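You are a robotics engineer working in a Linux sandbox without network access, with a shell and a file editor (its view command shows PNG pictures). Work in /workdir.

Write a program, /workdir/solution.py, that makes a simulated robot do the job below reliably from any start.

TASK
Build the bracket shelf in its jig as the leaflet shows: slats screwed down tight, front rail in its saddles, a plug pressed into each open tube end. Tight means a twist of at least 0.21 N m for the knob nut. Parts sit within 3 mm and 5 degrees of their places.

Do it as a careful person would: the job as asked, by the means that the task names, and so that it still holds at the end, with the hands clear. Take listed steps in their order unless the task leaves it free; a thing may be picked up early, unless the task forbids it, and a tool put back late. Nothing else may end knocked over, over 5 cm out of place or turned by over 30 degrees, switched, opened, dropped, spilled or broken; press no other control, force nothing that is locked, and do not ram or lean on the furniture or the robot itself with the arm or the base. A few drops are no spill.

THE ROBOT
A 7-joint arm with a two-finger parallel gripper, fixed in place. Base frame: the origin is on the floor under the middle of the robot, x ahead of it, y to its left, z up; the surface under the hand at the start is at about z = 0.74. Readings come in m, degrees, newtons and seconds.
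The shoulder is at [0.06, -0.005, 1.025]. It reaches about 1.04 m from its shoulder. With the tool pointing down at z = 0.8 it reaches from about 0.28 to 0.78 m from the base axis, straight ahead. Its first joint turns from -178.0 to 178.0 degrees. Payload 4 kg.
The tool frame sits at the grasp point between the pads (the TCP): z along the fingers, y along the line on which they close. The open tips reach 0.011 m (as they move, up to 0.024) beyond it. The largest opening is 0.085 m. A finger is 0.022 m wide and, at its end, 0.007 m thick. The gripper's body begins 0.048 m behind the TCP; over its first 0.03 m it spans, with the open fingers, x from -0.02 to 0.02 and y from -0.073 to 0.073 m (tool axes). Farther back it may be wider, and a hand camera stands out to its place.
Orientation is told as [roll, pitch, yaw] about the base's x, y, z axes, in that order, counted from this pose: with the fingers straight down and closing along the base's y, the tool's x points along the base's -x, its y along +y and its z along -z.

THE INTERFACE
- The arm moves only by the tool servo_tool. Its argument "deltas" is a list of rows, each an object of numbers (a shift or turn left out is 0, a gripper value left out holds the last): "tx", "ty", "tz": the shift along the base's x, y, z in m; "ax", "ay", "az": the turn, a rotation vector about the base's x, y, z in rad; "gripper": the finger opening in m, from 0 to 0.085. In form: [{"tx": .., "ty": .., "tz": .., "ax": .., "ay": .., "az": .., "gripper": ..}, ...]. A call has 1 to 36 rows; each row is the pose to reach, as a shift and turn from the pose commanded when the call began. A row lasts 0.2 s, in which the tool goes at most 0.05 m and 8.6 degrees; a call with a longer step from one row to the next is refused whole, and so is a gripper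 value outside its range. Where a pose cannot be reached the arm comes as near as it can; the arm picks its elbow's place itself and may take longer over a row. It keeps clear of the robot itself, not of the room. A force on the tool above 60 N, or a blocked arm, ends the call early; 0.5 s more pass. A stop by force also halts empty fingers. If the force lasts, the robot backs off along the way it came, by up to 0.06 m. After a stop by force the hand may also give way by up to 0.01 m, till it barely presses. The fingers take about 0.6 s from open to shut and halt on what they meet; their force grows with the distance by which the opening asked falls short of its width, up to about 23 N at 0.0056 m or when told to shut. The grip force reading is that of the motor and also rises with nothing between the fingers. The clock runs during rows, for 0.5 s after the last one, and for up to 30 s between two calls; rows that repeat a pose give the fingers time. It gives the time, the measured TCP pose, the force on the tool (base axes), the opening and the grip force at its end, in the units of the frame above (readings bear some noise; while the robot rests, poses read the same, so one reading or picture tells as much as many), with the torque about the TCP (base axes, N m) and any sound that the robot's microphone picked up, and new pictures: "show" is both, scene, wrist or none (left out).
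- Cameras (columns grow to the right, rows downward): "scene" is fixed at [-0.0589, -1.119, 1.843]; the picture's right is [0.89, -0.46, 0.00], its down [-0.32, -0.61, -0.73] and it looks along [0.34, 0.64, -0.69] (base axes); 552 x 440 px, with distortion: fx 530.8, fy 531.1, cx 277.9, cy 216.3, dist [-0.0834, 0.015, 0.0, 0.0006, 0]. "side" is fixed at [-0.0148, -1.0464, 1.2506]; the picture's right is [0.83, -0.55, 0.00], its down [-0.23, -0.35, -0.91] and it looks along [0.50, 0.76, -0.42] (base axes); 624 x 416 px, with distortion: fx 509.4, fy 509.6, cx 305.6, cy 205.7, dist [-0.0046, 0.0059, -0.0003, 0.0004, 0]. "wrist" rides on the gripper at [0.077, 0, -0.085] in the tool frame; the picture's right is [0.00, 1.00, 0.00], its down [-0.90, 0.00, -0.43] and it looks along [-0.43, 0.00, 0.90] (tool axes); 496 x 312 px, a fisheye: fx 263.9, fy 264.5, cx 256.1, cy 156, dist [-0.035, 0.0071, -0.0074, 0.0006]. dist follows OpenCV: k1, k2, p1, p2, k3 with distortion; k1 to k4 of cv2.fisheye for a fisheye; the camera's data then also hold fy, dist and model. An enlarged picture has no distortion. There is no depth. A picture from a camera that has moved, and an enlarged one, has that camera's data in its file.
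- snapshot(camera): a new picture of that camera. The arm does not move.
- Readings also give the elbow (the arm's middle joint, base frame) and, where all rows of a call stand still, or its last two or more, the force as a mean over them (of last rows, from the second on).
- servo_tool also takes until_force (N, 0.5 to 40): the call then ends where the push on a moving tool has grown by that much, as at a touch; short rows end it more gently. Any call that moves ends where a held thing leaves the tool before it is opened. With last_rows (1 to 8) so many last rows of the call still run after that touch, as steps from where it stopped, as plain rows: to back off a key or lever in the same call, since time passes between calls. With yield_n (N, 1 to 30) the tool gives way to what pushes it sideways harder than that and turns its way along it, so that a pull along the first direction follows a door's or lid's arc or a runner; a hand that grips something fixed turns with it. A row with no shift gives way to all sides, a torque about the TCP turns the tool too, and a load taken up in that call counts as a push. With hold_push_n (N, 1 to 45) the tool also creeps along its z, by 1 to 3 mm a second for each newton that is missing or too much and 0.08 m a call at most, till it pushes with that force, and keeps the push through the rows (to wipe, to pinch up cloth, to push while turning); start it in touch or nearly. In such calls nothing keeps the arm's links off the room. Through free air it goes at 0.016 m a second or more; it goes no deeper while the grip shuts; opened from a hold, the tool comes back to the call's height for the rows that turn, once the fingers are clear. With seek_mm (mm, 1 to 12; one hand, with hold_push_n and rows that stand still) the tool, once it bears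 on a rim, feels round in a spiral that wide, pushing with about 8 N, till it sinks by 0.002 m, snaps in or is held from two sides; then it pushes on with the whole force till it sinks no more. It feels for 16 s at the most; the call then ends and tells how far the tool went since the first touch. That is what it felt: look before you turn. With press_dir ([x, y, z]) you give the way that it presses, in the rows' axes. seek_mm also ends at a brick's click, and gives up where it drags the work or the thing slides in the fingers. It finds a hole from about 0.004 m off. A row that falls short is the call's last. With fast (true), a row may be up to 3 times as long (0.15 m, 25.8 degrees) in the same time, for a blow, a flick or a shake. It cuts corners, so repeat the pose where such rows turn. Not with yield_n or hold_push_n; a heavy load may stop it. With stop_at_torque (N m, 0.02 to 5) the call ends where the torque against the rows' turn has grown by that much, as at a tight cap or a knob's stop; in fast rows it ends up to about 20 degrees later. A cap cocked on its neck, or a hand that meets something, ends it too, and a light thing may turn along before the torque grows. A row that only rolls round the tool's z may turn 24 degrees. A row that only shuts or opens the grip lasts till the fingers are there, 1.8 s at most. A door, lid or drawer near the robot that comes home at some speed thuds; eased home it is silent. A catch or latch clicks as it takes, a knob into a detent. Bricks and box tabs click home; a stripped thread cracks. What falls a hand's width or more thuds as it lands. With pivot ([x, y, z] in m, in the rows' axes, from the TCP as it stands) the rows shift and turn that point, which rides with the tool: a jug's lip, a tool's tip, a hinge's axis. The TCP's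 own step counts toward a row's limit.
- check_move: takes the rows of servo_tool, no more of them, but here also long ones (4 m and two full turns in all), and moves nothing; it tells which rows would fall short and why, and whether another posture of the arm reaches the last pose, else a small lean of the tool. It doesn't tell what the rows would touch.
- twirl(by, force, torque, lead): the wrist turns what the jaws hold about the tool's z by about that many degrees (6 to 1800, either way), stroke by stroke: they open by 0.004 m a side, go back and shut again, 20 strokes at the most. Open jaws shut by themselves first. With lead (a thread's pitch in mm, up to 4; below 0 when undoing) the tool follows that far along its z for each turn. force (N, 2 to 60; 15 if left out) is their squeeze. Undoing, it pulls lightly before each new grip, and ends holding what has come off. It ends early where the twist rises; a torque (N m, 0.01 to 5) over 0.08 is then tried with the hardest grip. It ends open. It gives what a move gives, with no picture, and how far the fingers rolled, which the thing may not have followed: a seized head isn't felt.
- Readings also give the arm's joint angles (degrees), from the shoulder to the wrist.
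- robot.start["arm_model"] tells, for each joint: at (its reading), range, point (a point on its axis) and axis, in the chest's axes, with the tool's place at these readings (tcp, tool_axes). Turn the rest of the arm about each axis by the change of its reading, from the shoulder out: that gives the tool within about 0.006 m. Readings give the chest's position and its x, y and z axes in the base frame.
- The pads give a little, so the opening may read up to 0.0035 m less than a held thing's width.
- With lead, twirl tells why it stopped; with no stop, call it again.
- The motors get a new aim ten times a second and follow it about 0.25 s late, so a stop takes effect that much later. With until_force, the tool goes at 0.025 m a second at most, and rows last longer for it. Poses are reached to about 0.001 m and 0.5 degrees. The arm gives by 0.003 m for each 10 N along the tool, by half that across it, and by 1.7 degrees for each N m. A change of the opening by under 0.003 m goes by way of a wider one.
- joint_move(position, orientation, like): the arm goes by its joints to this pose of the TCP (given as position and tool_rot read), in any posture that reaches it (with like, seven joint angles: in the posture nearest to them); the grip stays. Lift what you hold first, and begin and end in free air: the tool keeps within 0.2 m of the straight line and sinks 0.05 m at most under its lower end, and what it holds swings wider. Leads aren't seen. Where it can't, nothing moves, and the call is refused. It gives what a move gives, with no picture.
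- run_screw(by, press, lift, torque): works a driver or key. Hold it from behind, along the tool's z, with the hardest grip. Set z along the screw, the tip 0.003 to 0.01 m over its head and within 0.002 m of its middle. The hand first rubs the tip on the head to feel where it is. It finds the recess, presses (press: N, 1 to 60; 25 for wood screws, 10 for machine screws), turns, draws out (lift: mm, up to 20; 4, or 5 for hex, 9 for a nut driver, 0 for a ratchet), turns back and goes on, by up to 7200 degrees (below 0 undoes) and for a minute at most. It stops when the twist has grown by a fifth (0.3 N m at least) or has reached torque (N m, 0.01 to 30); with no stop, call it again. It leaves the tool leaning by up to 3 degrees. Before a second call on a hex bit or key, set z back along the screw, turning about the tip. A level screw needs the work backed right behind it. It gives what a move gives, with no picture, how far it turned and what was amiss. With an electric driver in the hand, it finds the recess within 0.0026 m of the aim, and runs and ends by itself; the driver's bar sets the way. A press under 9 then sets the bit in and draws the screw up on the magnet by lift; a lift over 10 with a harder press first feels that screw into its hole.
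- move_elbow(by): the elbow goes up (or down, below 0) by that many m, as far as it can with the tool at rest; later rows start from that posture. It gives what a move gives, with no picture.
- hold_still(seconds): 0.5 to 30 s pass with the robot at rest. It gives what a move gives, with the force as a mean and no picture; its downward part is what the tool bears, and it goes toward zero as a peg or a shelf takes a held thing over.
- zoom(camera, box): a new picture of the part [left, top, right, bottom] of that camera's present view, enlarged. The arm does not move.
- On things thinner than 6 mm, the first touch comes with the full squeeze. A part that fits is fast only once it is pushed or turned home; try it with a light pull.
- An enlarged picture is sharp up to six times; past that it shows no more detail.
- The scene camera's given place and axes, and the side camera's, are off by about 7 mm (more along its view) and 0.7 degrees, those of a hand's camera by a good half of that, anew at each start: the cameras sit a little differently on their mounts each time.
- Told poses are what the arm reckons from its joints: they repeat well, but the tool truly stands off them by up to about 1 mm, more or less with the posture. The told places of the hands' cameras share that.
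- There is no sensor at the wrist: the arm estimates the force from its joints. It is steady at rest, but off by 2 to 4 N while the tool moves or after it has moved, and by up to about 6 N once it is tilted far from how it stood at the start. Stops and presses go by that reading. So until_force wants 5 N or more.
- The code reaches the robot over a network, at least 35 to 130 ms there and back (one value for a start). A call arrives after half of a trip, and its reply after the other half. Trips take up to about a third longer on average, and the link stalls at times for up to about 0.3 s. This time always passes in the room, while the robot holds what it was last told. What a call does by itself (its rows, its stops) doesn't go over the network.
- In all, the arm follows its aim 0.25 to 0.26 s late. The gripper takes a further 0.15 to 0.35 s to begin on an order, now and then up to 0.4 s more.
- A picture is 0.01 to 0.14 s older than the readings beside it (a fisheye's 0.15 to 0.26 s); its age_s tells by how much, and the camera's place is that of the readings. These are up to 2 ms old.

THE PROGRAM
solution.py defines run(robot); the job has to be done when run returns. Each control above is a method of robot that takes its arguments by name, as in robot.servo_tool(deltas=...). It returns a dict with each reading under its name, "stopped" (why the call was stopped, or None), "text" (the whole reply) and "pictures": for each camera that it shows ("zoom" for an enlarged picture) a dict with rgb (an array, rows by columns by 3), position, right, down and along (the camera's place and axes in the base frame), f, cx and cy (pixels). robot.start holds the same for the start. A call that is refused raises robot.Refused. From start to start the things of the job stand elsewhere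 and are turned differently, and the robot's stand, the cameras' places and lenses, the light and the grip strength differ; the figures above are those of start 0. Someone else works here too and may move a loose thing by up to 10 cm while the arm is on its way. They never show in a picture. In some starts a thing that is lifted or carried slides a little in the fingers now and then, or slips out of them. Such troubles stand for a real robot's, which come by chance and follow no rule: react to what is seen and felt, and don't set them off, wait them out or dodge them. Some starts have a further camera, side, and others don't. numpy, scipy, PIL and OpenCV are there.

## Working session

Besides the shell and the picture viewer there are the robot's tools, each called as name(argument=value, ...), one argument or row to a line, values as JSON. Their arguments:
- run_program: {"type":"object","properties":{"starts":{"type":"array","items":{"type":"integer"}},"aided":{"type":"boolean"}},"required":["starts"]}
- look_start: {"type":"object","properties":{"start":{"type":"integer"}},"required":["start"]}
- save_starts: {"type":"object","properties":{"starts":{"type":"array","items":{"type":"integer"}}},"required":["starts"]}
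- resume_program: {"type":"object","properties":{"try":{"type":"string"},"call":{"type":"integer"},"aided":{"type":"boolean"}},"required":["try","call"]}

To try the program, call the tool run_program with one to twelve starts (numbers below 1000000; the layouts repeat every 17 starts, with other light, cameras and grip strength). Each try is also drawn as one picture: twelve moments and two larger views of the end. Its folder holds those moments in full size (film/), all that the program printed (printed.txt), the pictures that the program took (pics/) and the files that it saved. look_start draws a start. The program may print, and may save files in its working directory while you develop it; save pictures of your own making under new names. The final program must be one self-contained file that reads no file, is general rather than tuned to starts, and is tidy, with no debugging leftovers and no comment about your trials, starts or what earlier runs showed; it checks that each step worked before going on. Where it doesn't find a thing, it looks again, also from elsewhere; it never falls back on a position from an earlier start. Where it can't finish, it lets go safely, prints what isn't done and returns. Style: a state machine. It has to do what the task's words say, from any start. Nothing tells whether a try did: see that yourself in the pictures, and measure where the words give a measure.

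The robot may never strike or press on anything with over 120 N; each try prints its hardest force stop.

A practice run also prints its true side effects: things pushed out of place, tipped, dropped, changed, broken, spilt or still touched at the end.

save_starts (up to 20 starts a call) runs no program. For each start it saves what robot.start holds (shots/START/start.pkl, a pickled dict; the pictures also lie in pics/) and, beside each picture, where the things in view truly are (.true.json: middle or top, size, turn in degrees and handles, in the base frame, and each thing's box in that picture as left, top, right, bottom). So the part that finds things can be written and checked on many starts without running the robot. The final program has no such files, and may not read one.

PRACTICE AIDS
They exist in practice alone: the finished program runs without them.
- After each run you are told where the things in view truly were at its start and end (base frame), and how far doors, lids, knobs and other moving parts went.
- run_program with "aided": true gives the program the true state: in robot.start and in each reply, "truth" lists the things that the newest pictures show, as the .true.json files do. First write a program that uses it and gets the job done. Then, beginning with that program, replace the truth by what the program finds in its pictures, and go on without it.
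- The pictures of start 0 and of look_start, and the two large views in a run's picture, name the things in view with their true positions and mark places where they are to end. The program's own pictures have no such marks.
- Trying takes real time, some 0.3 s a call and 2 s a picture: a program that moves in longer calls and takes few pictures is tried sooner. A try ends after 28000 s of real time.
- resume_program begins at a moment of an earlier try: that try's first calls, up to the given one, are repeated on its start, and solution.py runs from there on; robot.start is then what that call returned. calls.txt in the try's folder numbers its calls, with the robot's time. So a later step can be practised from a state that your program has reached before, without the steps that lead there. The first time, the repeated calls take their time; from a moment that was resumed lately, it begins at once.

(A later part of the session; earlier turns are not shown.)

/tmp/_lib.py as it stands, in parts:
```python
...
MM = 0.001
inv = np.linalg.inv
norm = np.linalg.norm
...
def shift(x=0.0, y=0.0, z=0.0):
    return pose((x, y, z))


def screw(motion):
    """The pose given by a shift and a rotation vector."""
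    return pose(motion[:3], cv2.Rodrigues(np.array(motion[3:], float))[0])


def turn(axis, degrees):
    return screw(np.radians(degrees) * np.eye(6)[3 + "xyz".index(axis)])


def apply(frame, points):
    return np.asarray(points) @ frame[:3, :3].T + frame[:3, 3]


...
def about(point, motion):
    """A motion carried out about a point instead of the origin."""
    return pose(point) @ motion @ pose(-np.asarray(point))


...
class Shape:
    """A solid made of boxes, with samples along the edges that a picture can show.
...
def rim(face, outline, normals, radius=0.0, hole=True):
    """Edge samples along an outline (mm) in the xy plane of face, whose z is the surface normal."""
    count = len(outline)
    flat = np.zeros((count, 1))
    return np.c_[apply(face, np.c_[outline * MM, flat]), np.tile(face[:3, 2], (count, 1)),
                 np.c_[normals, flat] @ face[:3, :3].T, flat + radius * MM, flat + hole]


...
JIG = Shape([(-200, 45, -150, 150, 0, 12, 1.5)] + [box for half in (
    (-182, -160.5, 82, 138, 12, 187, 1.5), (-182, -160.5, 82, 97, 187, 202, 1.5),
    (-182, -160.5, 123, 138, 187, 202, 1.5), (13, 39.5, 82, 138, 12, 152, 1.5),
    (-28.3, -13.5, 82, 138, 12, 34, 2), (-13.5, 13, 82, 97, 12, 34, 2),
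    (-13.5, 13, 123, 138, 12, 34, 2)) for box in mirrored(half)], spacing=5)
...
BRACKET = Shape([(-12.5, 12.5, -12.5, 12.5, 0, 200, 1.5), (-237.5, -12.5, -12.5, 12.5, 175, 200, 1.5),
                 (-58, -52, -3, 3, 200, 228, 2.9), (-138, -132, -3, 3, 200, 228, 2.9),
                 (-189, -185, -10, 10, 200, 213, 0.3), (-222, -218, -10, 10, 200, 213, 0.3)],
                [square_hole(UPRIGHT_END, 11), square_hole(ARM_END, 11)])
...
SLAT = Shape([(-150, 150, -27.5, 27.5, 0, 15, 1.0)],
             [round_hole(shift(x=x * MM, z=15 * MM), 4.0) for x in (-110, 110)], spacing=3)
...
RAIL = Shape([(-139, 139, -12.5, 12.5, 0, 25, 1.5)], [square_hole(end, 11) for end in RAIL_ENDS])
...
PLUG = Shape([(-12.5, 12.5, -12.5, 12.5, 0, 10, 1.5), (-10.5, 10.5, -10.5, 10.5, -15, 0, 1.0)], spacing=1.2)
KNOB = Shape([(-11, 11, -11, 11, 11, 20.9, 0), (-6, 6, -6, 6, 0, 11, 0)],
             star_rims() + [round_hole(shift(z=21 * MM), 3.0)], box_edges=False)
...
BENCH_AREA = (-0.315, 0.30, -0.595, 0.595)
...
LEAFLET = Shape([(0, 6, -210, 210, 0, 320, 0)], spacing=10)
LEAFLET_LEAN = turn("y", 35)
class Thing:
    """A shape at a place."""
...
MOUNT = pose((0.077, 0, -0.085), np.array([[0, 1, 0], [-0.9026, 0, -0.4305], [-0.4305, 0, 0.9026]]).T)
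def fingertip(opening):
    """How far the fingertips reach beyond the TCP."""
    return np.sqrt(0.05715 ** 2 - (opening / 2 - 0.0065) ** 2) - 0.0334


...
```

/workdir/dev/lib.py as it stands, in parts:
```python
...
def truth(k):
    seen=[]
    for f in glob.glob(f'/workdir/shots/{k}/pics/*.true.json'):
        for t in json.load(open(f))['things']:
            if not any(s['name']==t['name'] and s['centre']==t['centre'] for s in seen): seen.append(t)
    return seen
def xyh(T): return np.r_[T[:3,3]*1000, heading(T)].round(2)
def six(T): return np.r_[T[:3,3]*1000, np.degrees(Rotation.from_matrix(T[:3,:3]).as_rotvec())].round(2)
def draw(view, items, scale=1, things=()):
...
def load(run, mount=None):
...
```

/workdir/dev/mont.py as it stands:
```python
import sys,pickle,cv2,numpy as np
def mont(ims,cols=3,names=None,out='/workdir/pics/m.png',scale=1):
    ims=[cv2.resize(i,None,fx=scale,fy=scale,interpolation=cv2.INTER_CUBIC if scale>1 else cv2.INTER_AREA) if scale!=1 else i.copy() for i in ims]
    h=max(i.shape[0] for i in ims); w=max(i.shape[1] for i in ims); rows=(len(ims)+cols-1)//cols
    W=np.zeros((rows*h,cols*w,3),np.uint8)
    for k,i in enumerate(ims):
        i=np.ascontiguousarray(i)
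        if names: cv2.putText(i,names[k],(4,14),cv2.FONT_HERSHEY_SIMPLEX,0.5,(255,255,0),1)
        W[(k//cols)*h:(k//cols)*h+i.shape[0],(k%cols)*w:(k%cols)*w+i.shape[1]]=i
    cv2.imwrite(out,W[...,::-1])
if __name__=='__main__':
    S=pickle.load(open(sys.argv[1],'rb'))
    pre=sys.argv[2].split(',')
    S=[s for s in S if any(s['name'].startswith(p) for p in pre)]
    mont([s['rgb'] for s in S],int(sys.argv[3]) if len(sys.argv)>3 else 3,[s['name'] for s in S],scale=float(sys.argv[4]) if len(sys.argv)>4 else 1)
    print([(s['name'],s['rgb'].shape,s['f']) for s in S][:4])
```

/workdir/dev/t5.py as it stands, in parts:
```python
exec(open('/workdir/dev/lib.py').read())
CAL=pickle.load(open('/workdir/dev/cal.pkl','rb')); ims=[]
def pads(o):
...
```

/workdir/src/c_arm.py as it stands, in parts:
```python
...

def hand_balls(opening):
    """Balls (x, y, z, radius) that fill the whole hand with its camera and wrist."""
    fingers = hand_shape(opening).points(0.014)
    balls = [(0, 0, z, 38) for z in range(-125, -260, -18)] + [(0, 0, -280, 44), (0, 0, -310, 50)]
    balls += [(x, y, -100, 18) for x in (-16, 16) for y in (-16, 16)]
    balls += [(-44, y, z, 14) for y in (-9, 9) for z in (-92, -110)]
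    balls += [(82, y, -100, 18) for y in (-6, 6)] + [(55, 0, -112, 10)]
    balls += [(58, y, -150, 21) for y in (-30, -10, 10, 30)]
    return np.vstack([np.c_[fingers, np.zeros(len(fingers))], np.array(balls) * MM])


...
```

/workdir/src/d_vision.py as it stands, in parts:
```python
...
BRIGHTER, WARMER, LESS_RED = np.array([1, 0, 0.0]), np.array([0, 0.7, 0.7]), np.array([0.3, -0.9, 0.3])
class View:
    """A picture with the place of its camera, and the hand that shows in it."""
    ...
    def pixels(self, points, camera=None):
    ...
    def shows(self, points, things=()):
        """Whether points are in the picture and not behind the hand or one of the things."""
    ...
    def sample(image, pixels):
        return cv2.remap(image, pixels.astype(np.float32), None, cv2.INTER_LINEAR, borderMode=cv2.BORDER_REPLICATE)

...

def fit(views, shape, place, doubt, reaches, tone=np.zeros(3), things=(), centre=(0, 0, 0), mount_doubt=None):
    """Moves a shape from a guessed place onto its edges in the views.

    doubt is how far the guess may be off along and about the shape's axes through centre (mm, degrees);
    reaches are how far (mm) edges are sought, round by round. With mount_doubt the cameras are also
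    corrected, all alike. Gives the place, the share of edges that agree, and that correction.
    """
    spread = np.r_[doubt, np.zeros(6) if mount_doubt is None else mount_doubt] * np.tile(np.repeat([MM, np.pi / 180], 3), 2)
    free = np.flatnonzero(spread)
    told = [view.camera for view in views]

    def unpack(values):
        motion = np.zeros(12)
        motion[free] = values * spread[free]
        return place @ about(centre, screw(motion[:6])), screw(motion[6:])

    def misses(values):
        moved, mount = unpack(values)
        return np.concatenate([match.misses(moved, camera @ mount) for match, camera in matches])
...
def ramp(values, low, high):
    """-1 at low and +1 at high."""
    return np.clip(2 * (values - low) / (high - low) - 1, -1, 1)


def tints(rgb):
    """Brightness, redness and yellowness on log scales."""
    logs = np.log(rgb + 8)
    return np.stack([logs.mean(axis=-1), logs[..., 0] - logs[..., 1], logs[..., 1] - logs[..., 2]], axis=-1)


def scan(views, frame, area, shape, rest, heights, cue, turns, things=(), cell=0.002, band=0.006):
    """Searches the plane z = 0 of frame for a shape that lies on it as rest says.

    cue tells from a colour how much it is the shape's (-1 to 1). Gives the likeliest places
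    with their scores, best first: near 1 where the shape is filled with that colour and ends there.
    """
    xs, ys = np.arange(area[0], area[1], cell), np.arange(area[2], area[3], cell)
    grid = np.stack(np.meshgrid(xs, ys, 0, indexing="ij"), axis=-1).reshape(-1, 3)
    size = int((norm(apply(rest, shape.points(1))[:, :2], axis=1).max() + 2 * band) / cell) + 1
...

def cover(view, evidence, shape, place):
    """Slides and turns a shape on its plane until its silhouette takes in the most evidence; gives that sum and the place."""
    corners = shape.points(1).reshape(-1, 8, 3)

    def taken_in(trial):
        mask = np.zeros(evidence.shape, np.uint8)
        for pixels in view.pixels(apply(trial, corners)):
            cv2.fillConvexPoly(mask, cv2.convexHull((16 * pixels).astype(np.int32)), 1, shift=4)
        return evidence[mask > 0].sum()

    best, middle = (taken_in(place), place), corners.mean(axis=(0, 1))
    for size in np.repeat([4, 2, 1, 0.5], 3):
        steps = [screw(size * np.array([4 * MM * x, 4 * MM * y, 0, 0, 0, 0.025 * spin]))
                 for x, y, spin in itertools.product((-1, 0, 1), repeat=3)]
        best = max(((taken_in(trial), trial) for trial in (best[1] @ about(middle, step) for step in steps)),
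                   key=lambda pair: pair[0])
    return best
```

View /workdir/pics/m.png

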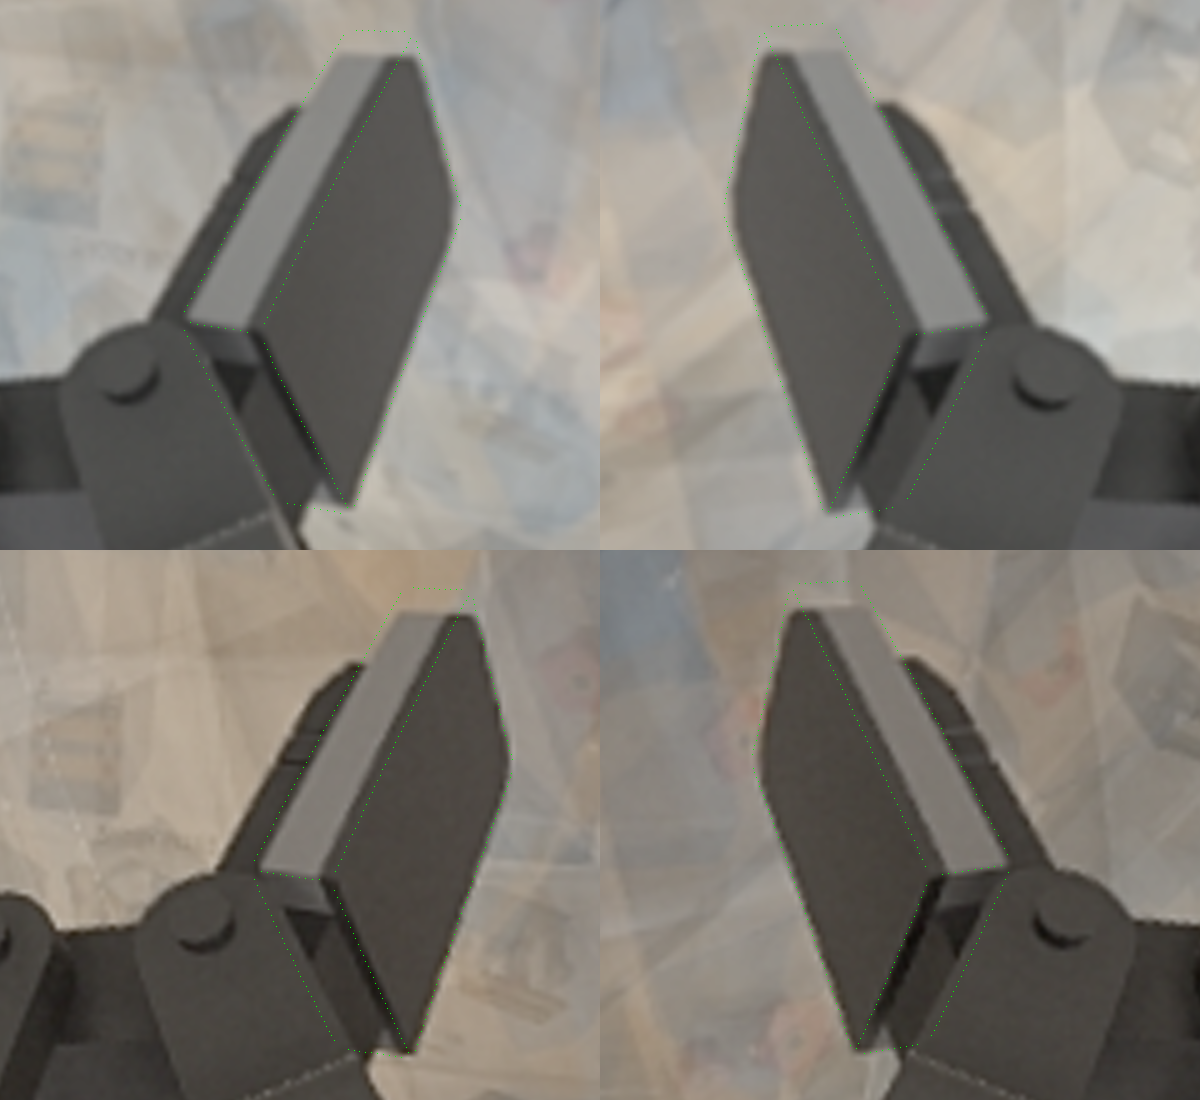

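```bash
cd /workdir; python3 - <<'EOF'
import re
p='/workdir/src/d_vision.py'; s=open(p).read()
s=s.replace('''def fit(views, shape, place, doubt, reaches, tone=np.zeros(3), things=(), centre=(0, 0, 0), mount_doubt=None):
    """Moves a shape from a guessed place onto its edges in the views.

    doubt is how far the guess may be off along and about the shape's axes through centre (mm, degrees);
''','''def fit(views, shape, place, doubt, reaches, tone=np.zeros(3), things=(), axes=None, mount_doubt=None):
    """Moves a shape from a guessed place onto its edges in the views.

    doubt is how far the guess may be off along and about the given axes or its own (mm, degrees);
''')
s=s.replace('''    told = [view.camera for view in views]
''','''    told, axes = [view.camera for view in views], place if axes is None else axes
''')
s=s.replace("return place @ about(centre, screw(motion[:6])), screw(motion[6:])","return axes @ screw(motion[:6]) @ inv(axes) @ place, screw(motion[6:])")
open(p,'w').write(s)
EOF
cat > dev/t6.py <<'EOF'
exec(open('/workdir/dev/lib.py').read())
CAL=pickle.load(open('/workdir/dev/cal.pkl','rb')); ims=[]
def pads(o,dt=0,hw=11):
    tip=fingertip(o)/MM+dt
    outline=np.r_[np.c_[np.full(28,-hw),np.linspace(tip-33,tip-6,28)],np.c_[np.linspace(-6,6,20),np.full(20,tip)]]
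    normals=np.repeat([[-1,0],[0,1]],[28,20],axis=0)
    return Shape([(0,1,0,1,-301,-300,0)],[rim(shift(y=side*o/2)@turn('x',side*90),outline*[1,side],normals*[1,side],hole=False) for side in (1,-1)],box_edges=False)
D=[]
for run,(J,M) in CAL.items():
    V=load(run,M); W=[View(v.picture,MOUNT@M) for v in V]
    _,ag,d=fit(W,pads(V[0].opening),np.eye(4),np.zeros(6),(2,1,0.7),BRIGHTER,mount_doubt=(3,3,3,0,0,0))
    D.append(MOUNT[:3,:3]@d[:3,3]*1000)
    # iterate
    M2=M; J2=J
    for it in range(4):
        W=[View(v.picture,MOUNT@M2) for v in V]
        _,ag2,d=fit(W,pads(V[0].opening),np.eye(4),np.zeros(6),(2,1,0.7),BRIGHTER,mount_doubt=(3,3,3,0,0,0)); M2=M2@d
        V=load(run,M2)
        J2,ag3,d=fit(V,JIG,J2,(3,3,3,0,0,1),(3,1.5,1.5),WARMER,mount_doubt=(0,0,0,.5,.5,.5)); M2=M2@d
    print(run,D[-1].round(2),round(ag,2),six(M),six(M2),xyh(J),xyh(J2),round(ag3,2))
print(np.mean(D,0),np.std(D,0))
EOF
python3 dev/t6.py
```

```text
015_start19 [ 0.08 -0.18  0.02] 0.99 [ 2.   -0.68  2.36 -0.13  0.26  0.31] [ 1.73 -0.81  2.35 -0.15  0.31  0.31] [ 363.74 -439.81  740.34  -45.16] [ 363.76 -439.79  740.46  -45.15] 0.77
015_start20 [-0.17 -0.36  0.2 ] 0.95 [ 0.3   2.91 -3.39 -0.17 -0.3   0.17] [-0.22  3.04 -3.16 -0.14 -0.23  0.18] [ 506.05 -367.68  739.98  -45.01] [ 506.1  -367.71  739.8   -45.01] 0.75
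015_start22 [-0.37 -0.11  0.55] 0.92 [ 4.05 -0.08  3.57 -0.37  0.27  0.52] [ 3.91  0.16  4.18 -0.29  0.28  0.53] [518.19  47.96 739.77  -0.01] [518.32  47.96 739.13  -0.02] 0.77
015_start24 [ 0.02 -0.24 -0.11] 0.98 [ 2.67  1.76 -0.38  0.15  0.36  0.24] [ 2.31  1.78 -0.49  0.15  0.41  0.24] [ 399.92 -474.29  740.11  -45.  ] [ 399.92 -474.27  740.26  -45.  ] 0.76
015_start26 [-0.12 -0.26  0.24] 0.97 [ 1.32  2.74  7.47  0.25  0.25 -0.3 ] [ 0.94  2.77  7.73  0.26  0.3  -0.3 ] [ 435.55 -438.54  739.98  -45.07] [ 435.61 -438.58  739.77  -45.07] 0.71
015_start28 [-0.28 -0.47  0.34] 0.92 [ 3.25 -2.6  -2.01 -0.43  0.26 -0.18] [ 2.56 -2.38 -1.63 -0.37  0.36 -0.18] [517.94  48.38 740.09   0.04] [518.05  48.41 739.68   0.05] 0.74
015_start29 [ 0.05 -0.16  0.28] 0.99 [ 0.9  -0.24 -0.82  0.2  -0.22  0.43] [ 0.67 -0.46 -0.58  0.18 -0.19  0.43] [ 365.49 -439.17  740.47  -45.04] [ 365.51 -439.18  740.35  -45.04] 0.77
015_start32 [-0.25 -0.32  0.28] 0.92 [-2.29 -1.06 -4.41  0.26  0.15  0.03] [-2.75 -0.86 -4.07  0.31  0.22  0.03] [568.61  48.55 739.95   0.06] [568.69  48.56 739.65   0.06] 0.74
015_start33 [-0.61 -0.74  0.19] 0.98 [ 1.42  2.82 -9.11 -0.07  0.13 -0.13] [ 0.3   3.51 -8.75  0.04  0.3  -0.14] [ 470.85 -474.1   739.91  -45.08] [ 470.9  -474.17  739.73  -45.05] 0.71
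015_start35 [-0.19 -0.62  1.49] 0.98 [-0.49 -0.67  3.53 -0.12 -0.43 -0.01] [-1.34 -1.16  4.97 -0.13 -0.31  0.02] [ 432.75 -438.77  739.58  -45.25] [ 433.   -439.03  738.13  -45.28] 0.68
[-0.1819 -0.3465  0.3488] [0.2002 0.1953 0.4175]
```

```bash
cd /workdir; python3 - <<'EOF'
p='/workdir/src/d_vision.py'; s=open(p).read()
i=s.index('def scan('); j=s.index('def cover(')
s=s[:i]+'''class Plan:
    """Views laid together into a map of tints, seen from above, at a height over a frame's floor."""

    def __init__(self, views, frame, area, height, cell, things=()):
        self.frame, self.cell = frame, cell
        self.xs, self.ys = np.arange(area[0], area[1], cell), np.arange(area[2], area[3], cell)
        points = apply(frame, np.stack(np.meshgrid(self.xs, self.ys, height, indexing="ij"), axis=-1).reshape(-1, 3))
        size = len(self.xs), len(self.ys)
        total, weights = np.zeros((*size, 3)), np.zeros((*size, 1))
        for view in views:
            weight = view.shows(points, things) / (norm(points[:, :2] - view.camera[:2, 3], axis=1) + 0.1) ** 6
            total += weight.reshape(weights.shape) * tints(view.sample(view.rgb, view.pixels(points).reshape(*size, 2)))
            weights += weight.reshape(weights.shape)
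        self.seen, self.tints = weights[..., 0] > 0, total / np.maximum(weights, 1e-9)

    def search(self, cue, shape, rest, turns, band=0.006):
        """The likeliest places of a shape that lies as rest says, with their scores, best first.

        cue tells from a tint how much it is the shape's (-1 to 1). A score is near 1 where the
        shape's footprint is filled with that tint and the tint ends there.
        """
        corners = apply(rest, shape.points(1))
        size = int((norm(corners[:, :2], axis=1).max() + 2 * band) / self.cell) + 1
        steps, levels = np.arange(-size, size + 1) * self.cell, np.linspace(*np.percentile(corners[:, 2], [0, 100]), 7)
        distance = shape.distance(apply(inv(rest), np.stack(np.meshgrid(steps, steps, levels, indexing="ij"), axis=-1))).min(axis=2)
        inside, outside = distance <= 1e-6, (distance > band) & (distance < 2 * band)
        kernel = (0.6 * inside / inside.sum() - 0.4 * outside / outside.sum()).astype(np.float32)
        evidence = (self.seen * cue(self.tints)).astype(np.float32)
        scores, angles = np.full(evidence.shape, -np.inf), np.zeros(evidence.shape)
        for angle in turns:
            turned = cv2.warpAffine(kernel, cv2.getRotationMatrix2D((size, size), float(angle), 1), kernel.shape)
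            score = cv2.filter2D(evidence, -1, turned, borderType=cv2.BORDER_CONSTANT)
            angles[score > scores], scores = angle, np.maximum(scores, score)
        peaks = np.argwhere((scores >= cv2.dilate(scores, np.ones((9, 9)))) & (scores > 0.2))
        found = [(scores[i, j], self.frame @ shift(self.xs[i], self.ys[j]) @ turn("z", angles[i, j]) @ rest) for i, j in peaks]
        return sorted(found, key=lambda pair: -pair[0])[:40]


'''+s[j:]
open(p,'w').write(s)
p='/workdir/src/c_arm.py'; s=open(p).read()
s=s.replace('''def hand_balls(''','''def pad_edges(opening):
    """The far edge and the tip of each finger's pad, as the hand camera sees them."""
    tip = fingertip(opening) / MM
    outline = np.r_[np.c_[np.full(28, -11), np.linspace(tip - 33, tip - 6, 28)], np.c_[np.linspace(-6, 6, 20), np.full(20, tip)]]
    normals = np.repeat([[-1, 0], [0, 1]], [28, 20], axis=0)
    return Shape([(-20, 20, -60, 60, -95, -60, 0)],
                 [rim(shift(y=side * opening / 2) @ turn("x", side * 90), outline * [1, side], normals * [1, side], hole=False)
                  for side in (1, -1)], box_edges=False)


def hand_balls(''')
open(p,'w').write(s)
EOF
cat > dev/t7.py <<'EOF'
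exec(open('/workdir/dev/lib.py').read())
CAL=pickle.load(open('/workdir/dev/cal.pkl','rb')); ims=[]
def steel(t):
    w=t[...,1]+t[...,2]; return np.minimum(ramp(-w,0.1,0.3),ramp(w,-0.85,-0.6))
def pine(t): return ramp(t[...,2],0.04,0.13)
def red(t): return ramp(t[...,1],0.2,0.5)
def black(t): return np.minimum(ramp(-t[...,0],0.3,0.6),steel(t+[0,-0.05,-0.05]))
def paper(t): return np.minimum(ramp(-t[...,1]-t[...,2],0.05,0.2),ramp(t[...,0],-0.4,-0.1))
LY=shift(0.11,-0.11,0.0125)@turn('x',-90)
K=[('bracket',BRACKET,LY,steel,range(0,360,3),WARMER,2),('slat',SLAT,np.eye(4),pine,range(0,180,2),np.array([0,-0.2,-0.9]),2),('rail',RAIL,np.eye(4),steel,range(0,180,2),WARMER,1),
   ('knob',KNOB,np.eye(4),red,[0],LESS_RED,4),('plug',PLUG,shift(z=0.021),black,range(0,90,10),BRIGHTER*0.6+WARMER*0.8,6)]
for run,(J,M) in CAL.items():
    V=load(run,M); t=time.time(); jig=Thing('j',JIG,J); T=truth(int(run.split('start')[1])); items=[]
    P=Plan(V,J,BENCH_AREA,0.02,0.003,[jig]); wood=np.median(P.tints[P.seen],0); P.tints-=wood; out=f'{run} {time.time()-t:.1f}'
    for name,shape,rest,cue,turns,tone,n in K:
        c=P.search(cue,shape,rest,turns); out+=f'\n  {name} '+' '.join(f'{s:.2f}' for s,_ in c[:n+3])+' |'
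        for s,pl in c[:n]:
            ax=pl@inv(rest); near=sorted(V,key=lambda v:norm(v.camera[:2,3]-ax[:2,3]))[:3]
            p2,ag,_=fit(near,shape,pl,(4,4,0.5,0,0,30 if name=='knob' else 4),(6,4,2,1.5),tone,[jig],axes=ax); items.append((shape,p2))
            mid=apply(p2,(shape.points(1).min(0)+shape.points(1).max(0))/2)
            tt=min([x for x in T if name in x['name']],key=lambda x:norm(mid-x['centre']))
            out+=f' {ag:.2f}{((mid-tt["centre"])[:2]*1000).round(0)}'
    P0=Plan(V,J,BENCH_AREA,0.0,0.004,[jig]); P0.tints-=wood
    c=P0.search(paper,Shape([(0,40,-210,210,0,1,0)],spacing=100),np.eye(4),range(-30,31,2),band=0.012)
    pl=c[0][1]@LEAFLET_LEAN
    p2,ag,_=fit(V,LEAFLET,pl,(10,10,0,0,5,3),(20,10,5,3),things=[jig],axes=c[0][1]); items.append((LEAFLET,p2))
    out+=f'\n  leaflet {[round(float(s),2) for s,_ in c[:3]]} {xyh(inv(J)@c[0][1])} {six(inv(J)@p2)} {ag:.2f} {time.time()-t:.1f}'
    print(out)
    if len(ims)<6: ims+=[draw(V[i],items,1) for i in (1,2,6)]
mont(ims,3)
EOF
python3 dev/t7.py
```

```text
015_start19 1.1
  bracket 0.90 0.87 0.49 0.49 0.46 | 0.80[-1. -1.] 0.58[-1. -1.]
  slat 0.93 0.90 0.28 0.23 | 0.84[-1. -1.] 0.84[-0. -2.]
  rail 0.86 0.77 0.75 0.59 | 0.80[-1. -2.]
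  knob 0.90 0.88 0.82 0.45 0.34 0.34 0.34 | 0.97[-1. -1.] 0.93[-2. -1.] 0.97[-1. -1.] 0.87[-1. -1.]
  plug 0.77 0.70 0.70 0.68 0.68 0.67 0.36 0.29 0.28 | 0.82[ 0. -1.] 0.80[ 1. -2.] 0.86[ 0. -2.] 0.84[ 0. -2.] 0.87[ 0. -1.] 0.84[ 0. -2.]
  leaflet [0.52, 0.51, 0.45] [ 165. -359.    0.    2.] [ 161.62 -353.41   -0.     -0.61   26.66    2.41] 0.82 3.4
015_start20 1.2
  bracket 0.89 0.88 0.52 0.48 0.46 | 0.72[-0. -1.] 0.69[-1.  0.]
  slat 0.91 0.90 0.29 0.26 | 0.82[-0.  0.] 0.86[-1.  1.]
  rail 0.87 0.78 0.78 0.76 | 0.88[-1.  0.]
  knob 0.95 0.90 0.89 0.84 0.34 0.34 0.34 | 0.92[-0.  1.] 0.97[0. 0.] 0.96[-0.  0.] 0.99[-1.  0.]
  plug 0.67 0.67 0.66 0.65 0.65 0.65 0.65 0.63 0.28 | 0.83[0. 0.] 0.83[0. 0.] 0.88[0. 0.] 0.86[ 0. -0.] 0.83[-0.  1.] 0.81[-0.  1.]
  leaflet [0.53, 0.43, 0.41] [ 145. -379.    0.    6.] [ 141.95 -382.46    0.     -1.7    27.35    6.73] 0.83 3.5
015_start22 1.2
  bracket 0.87 0.86 0.50 0.47 0.46 | 0.78[1. 0.] 0.72[ 1. -0.]
  slat 0.89 0.89 0.31 0.26 0.26 | 0.88[1. 0.] 0.85[ 1. -0.]
  rail 0.85 0.76 0.76 0.74 | 0.85[ 1. -1.]
  knob 0.92 0.91 0.78 0.74 0.34 0.34 0.34 | 0.94[-0.  0.] 0.97[0. 0.] 0.95[-0.  0.] 0.83[-0. -0.]
  plug 0.68 0.66 0.65 0.65 0.64 0.62 0.28 0.28 0.28 | 0.78[1. 0.] 0.81[0. 0.] 0.87[0. 0.] 0.86[0. 0.] 0.87[1. 0.] 0.86[0. 0.]
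  leaflet [0.49, 0.47, 0.37] [ 145. -295.    0.   -0.] [ 139.89 -293.81    0.     -0.31   26.78    1.  ] 0.83 3.5
015_start24 1.0
  bracket 0.89 0.86 0.77 0.74 0.49 | 0.72[-1. -0.] 0.66[ 0. -1.]
  slat 0.91 0.90 0.26 0.25 | 0.85[-0. -0.] 0.86[0. 0.]
  rail 0.87 0.76 0.76 0.76 | 0.60[ 0. -1.]
  knob 0.92 0.91 0.88 0.85 0.34 0.34 0.34 | 0.98[-1. -1.] 0.95[-1. -1.] 0.96[-1.  0.] 0.92[-1. -0.]
  plug 0.69 0.67 0.66 0.66 0.65 0.64 0.29 0.27 0.27 | 0.88[ 0. -1.] 0.76[ 0. -0.] 0.78[ 1. -0.] 0.78[-0.  0.] 0.80[-0.  0.] 0.77[0. 0.]
  leaflet [0.51, 0.47, 0.35] [ 157. -275.    0.   -2.] [ 154.27 -270.44    0.      0.83   26.43   -3.12] 0.90 3.3
015_start26 1.1
  bracket 0.89 0.88 0.62 0.57 0.47 | 0.59[-0. -0.] 0.76[-0.  0.]
  slat 0.95 0.94 0.34 0.30 0.29 | 0.86[0. 0.] 0.84[1. 0.]
  rail 0.84 0.76 0.76 0.74 | 0.75[-0. -0.]
  knob 0.92 0.92 0.91 0.91 0.34 0.34 0.34 | 0.94[0. 0.] 0.96[0. 1.] 0.96[-0.  0.] 0.94[0. 1.]
  plug 0.67 0.67 0.65 0.65 0.65 0.62 0.60 0.43 0.31 | 0.76[ 0. -0.] 0.76[ 0. -0.] 0.78[1. 0.] 0.83[ 1. -1.] 0.76[ 1. -1.] 0.85[ 1. -0.]
  leaflet [0.54, 0.48, 0.47] [ 109. -331.    0.    4.] [ 102.61 -320.39    0.     -1.16   27.66    4.52] 0.82 3.4
015_start28 1.2
  bracket 0.89 0.88 0.58 0.54 0.49 | 0.62[1. 0.] 0.76[-0. -0.]
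  slat 0.93 0.91 0.29 0.28 0.24 | 0.83[-0.  0.] 0.83[-0.  1.]
  rail 0.88 0.77 0.74 0.61 | 0.60[-0.  0.]
  knob 0.93 0.92 0.91 0.82 0.34 0.34 0.34 | 0.95[-0.  0.] 0.96[-0.  0.] 0.95[-0.  1.] 0.91[0. 0.]
  plug 0.69 0.67 0.67 0.67 0.67 0.67 0.65 0.65 0.63 | 0.80[-0.  0.] 0.78[-0.  0.] 0.80[-0.  0.] 0.80[-0.  0.] 0.80[-0.  0.] 0.80[-0.  0.]
  leaflet [0.49, 0.48, 0.42] [ 257. -311.    0.   -0.] [ 258.88 -315.99    0.      0.     37.08   -0.01] 0.23 3.6
015_start29 1.3
  bracket 0.89 0.86 0.55 0.47 0.45 | 0.83[ 0. -0.] 0.59[ 1. -1.]
  slat 0.92 0.89 0.23 | 0.83[ 1. -0.] 0.80[ 1. -0.]
  rail 0.87 0.76 0.76 0.74 | 0.73[ 1. -0.]
  knob 0.94 0.92 0.87 0.87 0.34 0.34 0.34 | 0.95[-0. -0.] 0.97[ 0. -1.] 0.94[ 1. -0.] 0.96[ 1. -0.]
  plug 0.70 0.70 0.68 0.68 0.67 0.67 0.63 0.62 0.27 | 0.83[1. 0.] 0.83[1. 0.] 0.83[ 1. -0.] 0.83[ 1. -0.] 0.85[ 1. -0.] 0.82[1. 0.]
  leaflet [0.54, 0.52, 0.52] [ 153. -323.    0.    8.] [ 146.86 -314.84    0.     -1.71   27.62    7.15] 0.86 3.8
015_start32 1.4
  bracket 0.87 0.87 0.58 0.58 0.47 | 0.73[ 1. -1.] 0.73[ 1. -0.]
  slat 0.93 0.89 0.28 0.25 | 0.91[-0.  1.] 0.81[-0.  1.]
  rail 0.88 0.77 0.76 0.74 | 0.64[0. 1.]
  knob 0.91 0.89 0.84 0.82 0.34 0.34 0.34 | 0.97[ 0. -0.] 0.96[0. 0.] 0.86[1. 1.] 0.96[0. 0.]
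  plug 0.69 0.69 0.67 0.66 0.66 0.65 0.65 0.63 0.31 | 0.79[-0.  1.] 0.79[-0.  1.] 0.86[-0.  1.] 0.81[-0.  1.] 0.81[-0.  1.] 0.83[-0.  1.]
  leaflet [0.49, 0.46, 0.41] [ 125. -359.    0.   -0.] [ 122.87 -358.38    0.      0.14   27.96   -0.45] 0.81 3.9
015_start33 1.5
  bracket 0.88 0.88 0.60 0.52 0.45 | 0.81[-1. -0.] 0.59[-0. -1.]
  slat 0.93 0.90 0.30 0.28 0.25 | 0.83[0. 0.] 0.86[0. 0.]
  rail 0.83 0.76 0.74 0.58 | 0.95[-1. -1.]
  knob 0.92 0.90 0.90 0.89 0.86 0.34 0.34 | 0.97[-1. -1.] 0.94[0. 0.] 0.94[0. 0.] 0.96[-0. -0.]
  plug 0.67 0.66 0.64 0.64 0.64 0.64 0.63 0.62 0.55 | 0.86[ 1. -0.] 0.78[ 0. -0.] 0.82[ 0. -0.] 0.82[ 0. -0.] 0.86[ 1. -0.] 0.86[ 1. -0.]
  leaflet [0.51, 0.5, 0.49] [ 249. -315.    0.    0.] [ 249.41 -310.97    0.     -0.01   34.94    0.04] 0.29 3.8
015_start35 1.0
  bracket 0.89 0.86 0.62 0.55 0.49 | 0.58[-2.  1.] 0.70[-3.  1.]
  slat 0.95 0.94 0.30 0.24 0.22 | 0.82[-1. -1.] 0.79[-2. -1.]
  rail 0.87 0.77 0.77 0.74 | 0.80[-2. -3.]
  knob 0.94 0.94 0.92 0.92 0.34 0.34 0.34 | 0.97[-2.  1.] 0.89[-4.  1.] 0.96[-3.  1.] 0.92[-2.  1.]
  plug 0.70 0.70 0.69 0.69 0.67 0.66 0.66 0.65 0.65 | 0.83[-2. -3.] 0.83[-2. -3.] 0.80[-1. -2.] 0.80[-1. -2.] 0.81[-0. -3.] 0.84[-1. -3.]
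  leaflet [0.55, 0.53, 0.53] [ 153. -315.    0.    4.] [ 148.19 -307.61   -0.     -0.77   27.7     3.29] 0.84 3.3
```

View /workdir/pics/m.png

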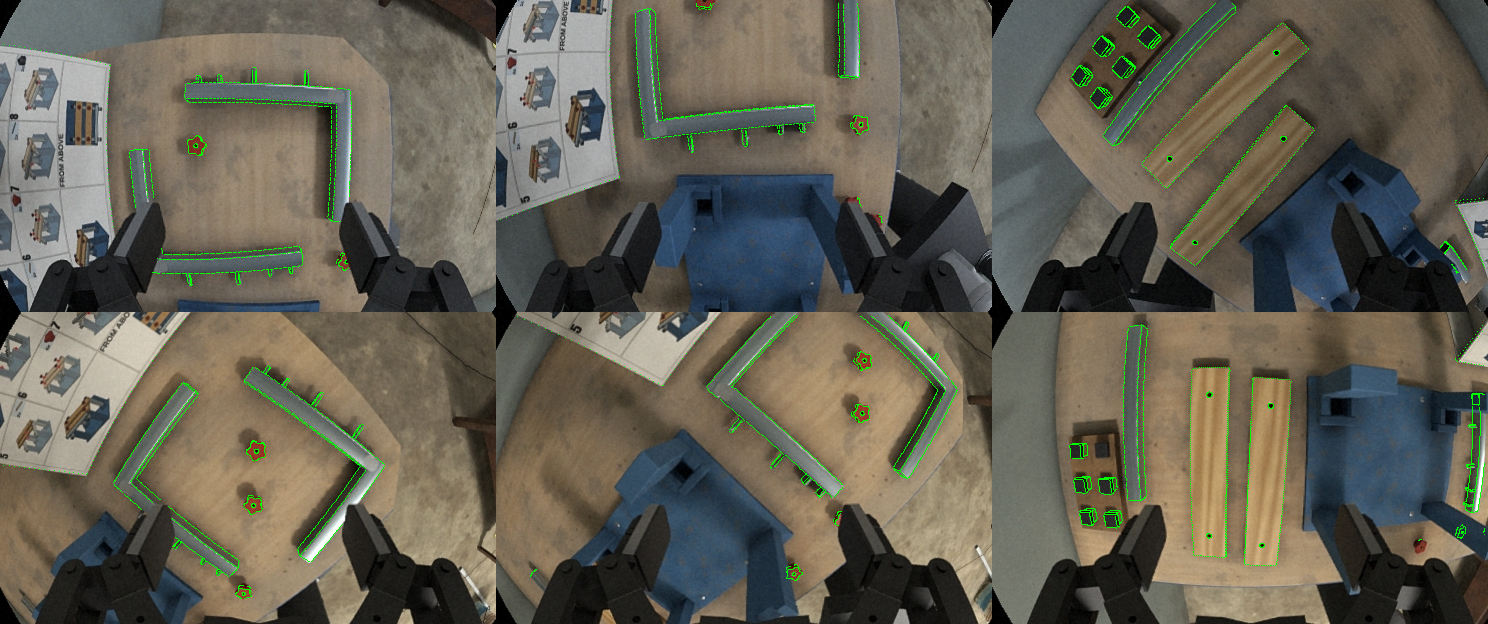

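```bash
cd /workdir; python3 dev/mont.py runs/010_start0/shots.pkl pl,top,in 4 0.8
```

```text
[('top', (496, 496, 3), 322.5), ('in', (496, 496, 3), 322.5), ('top', (496, 496, 3), 322.5), ('in', (496, 496, 3), 322.5)]
```

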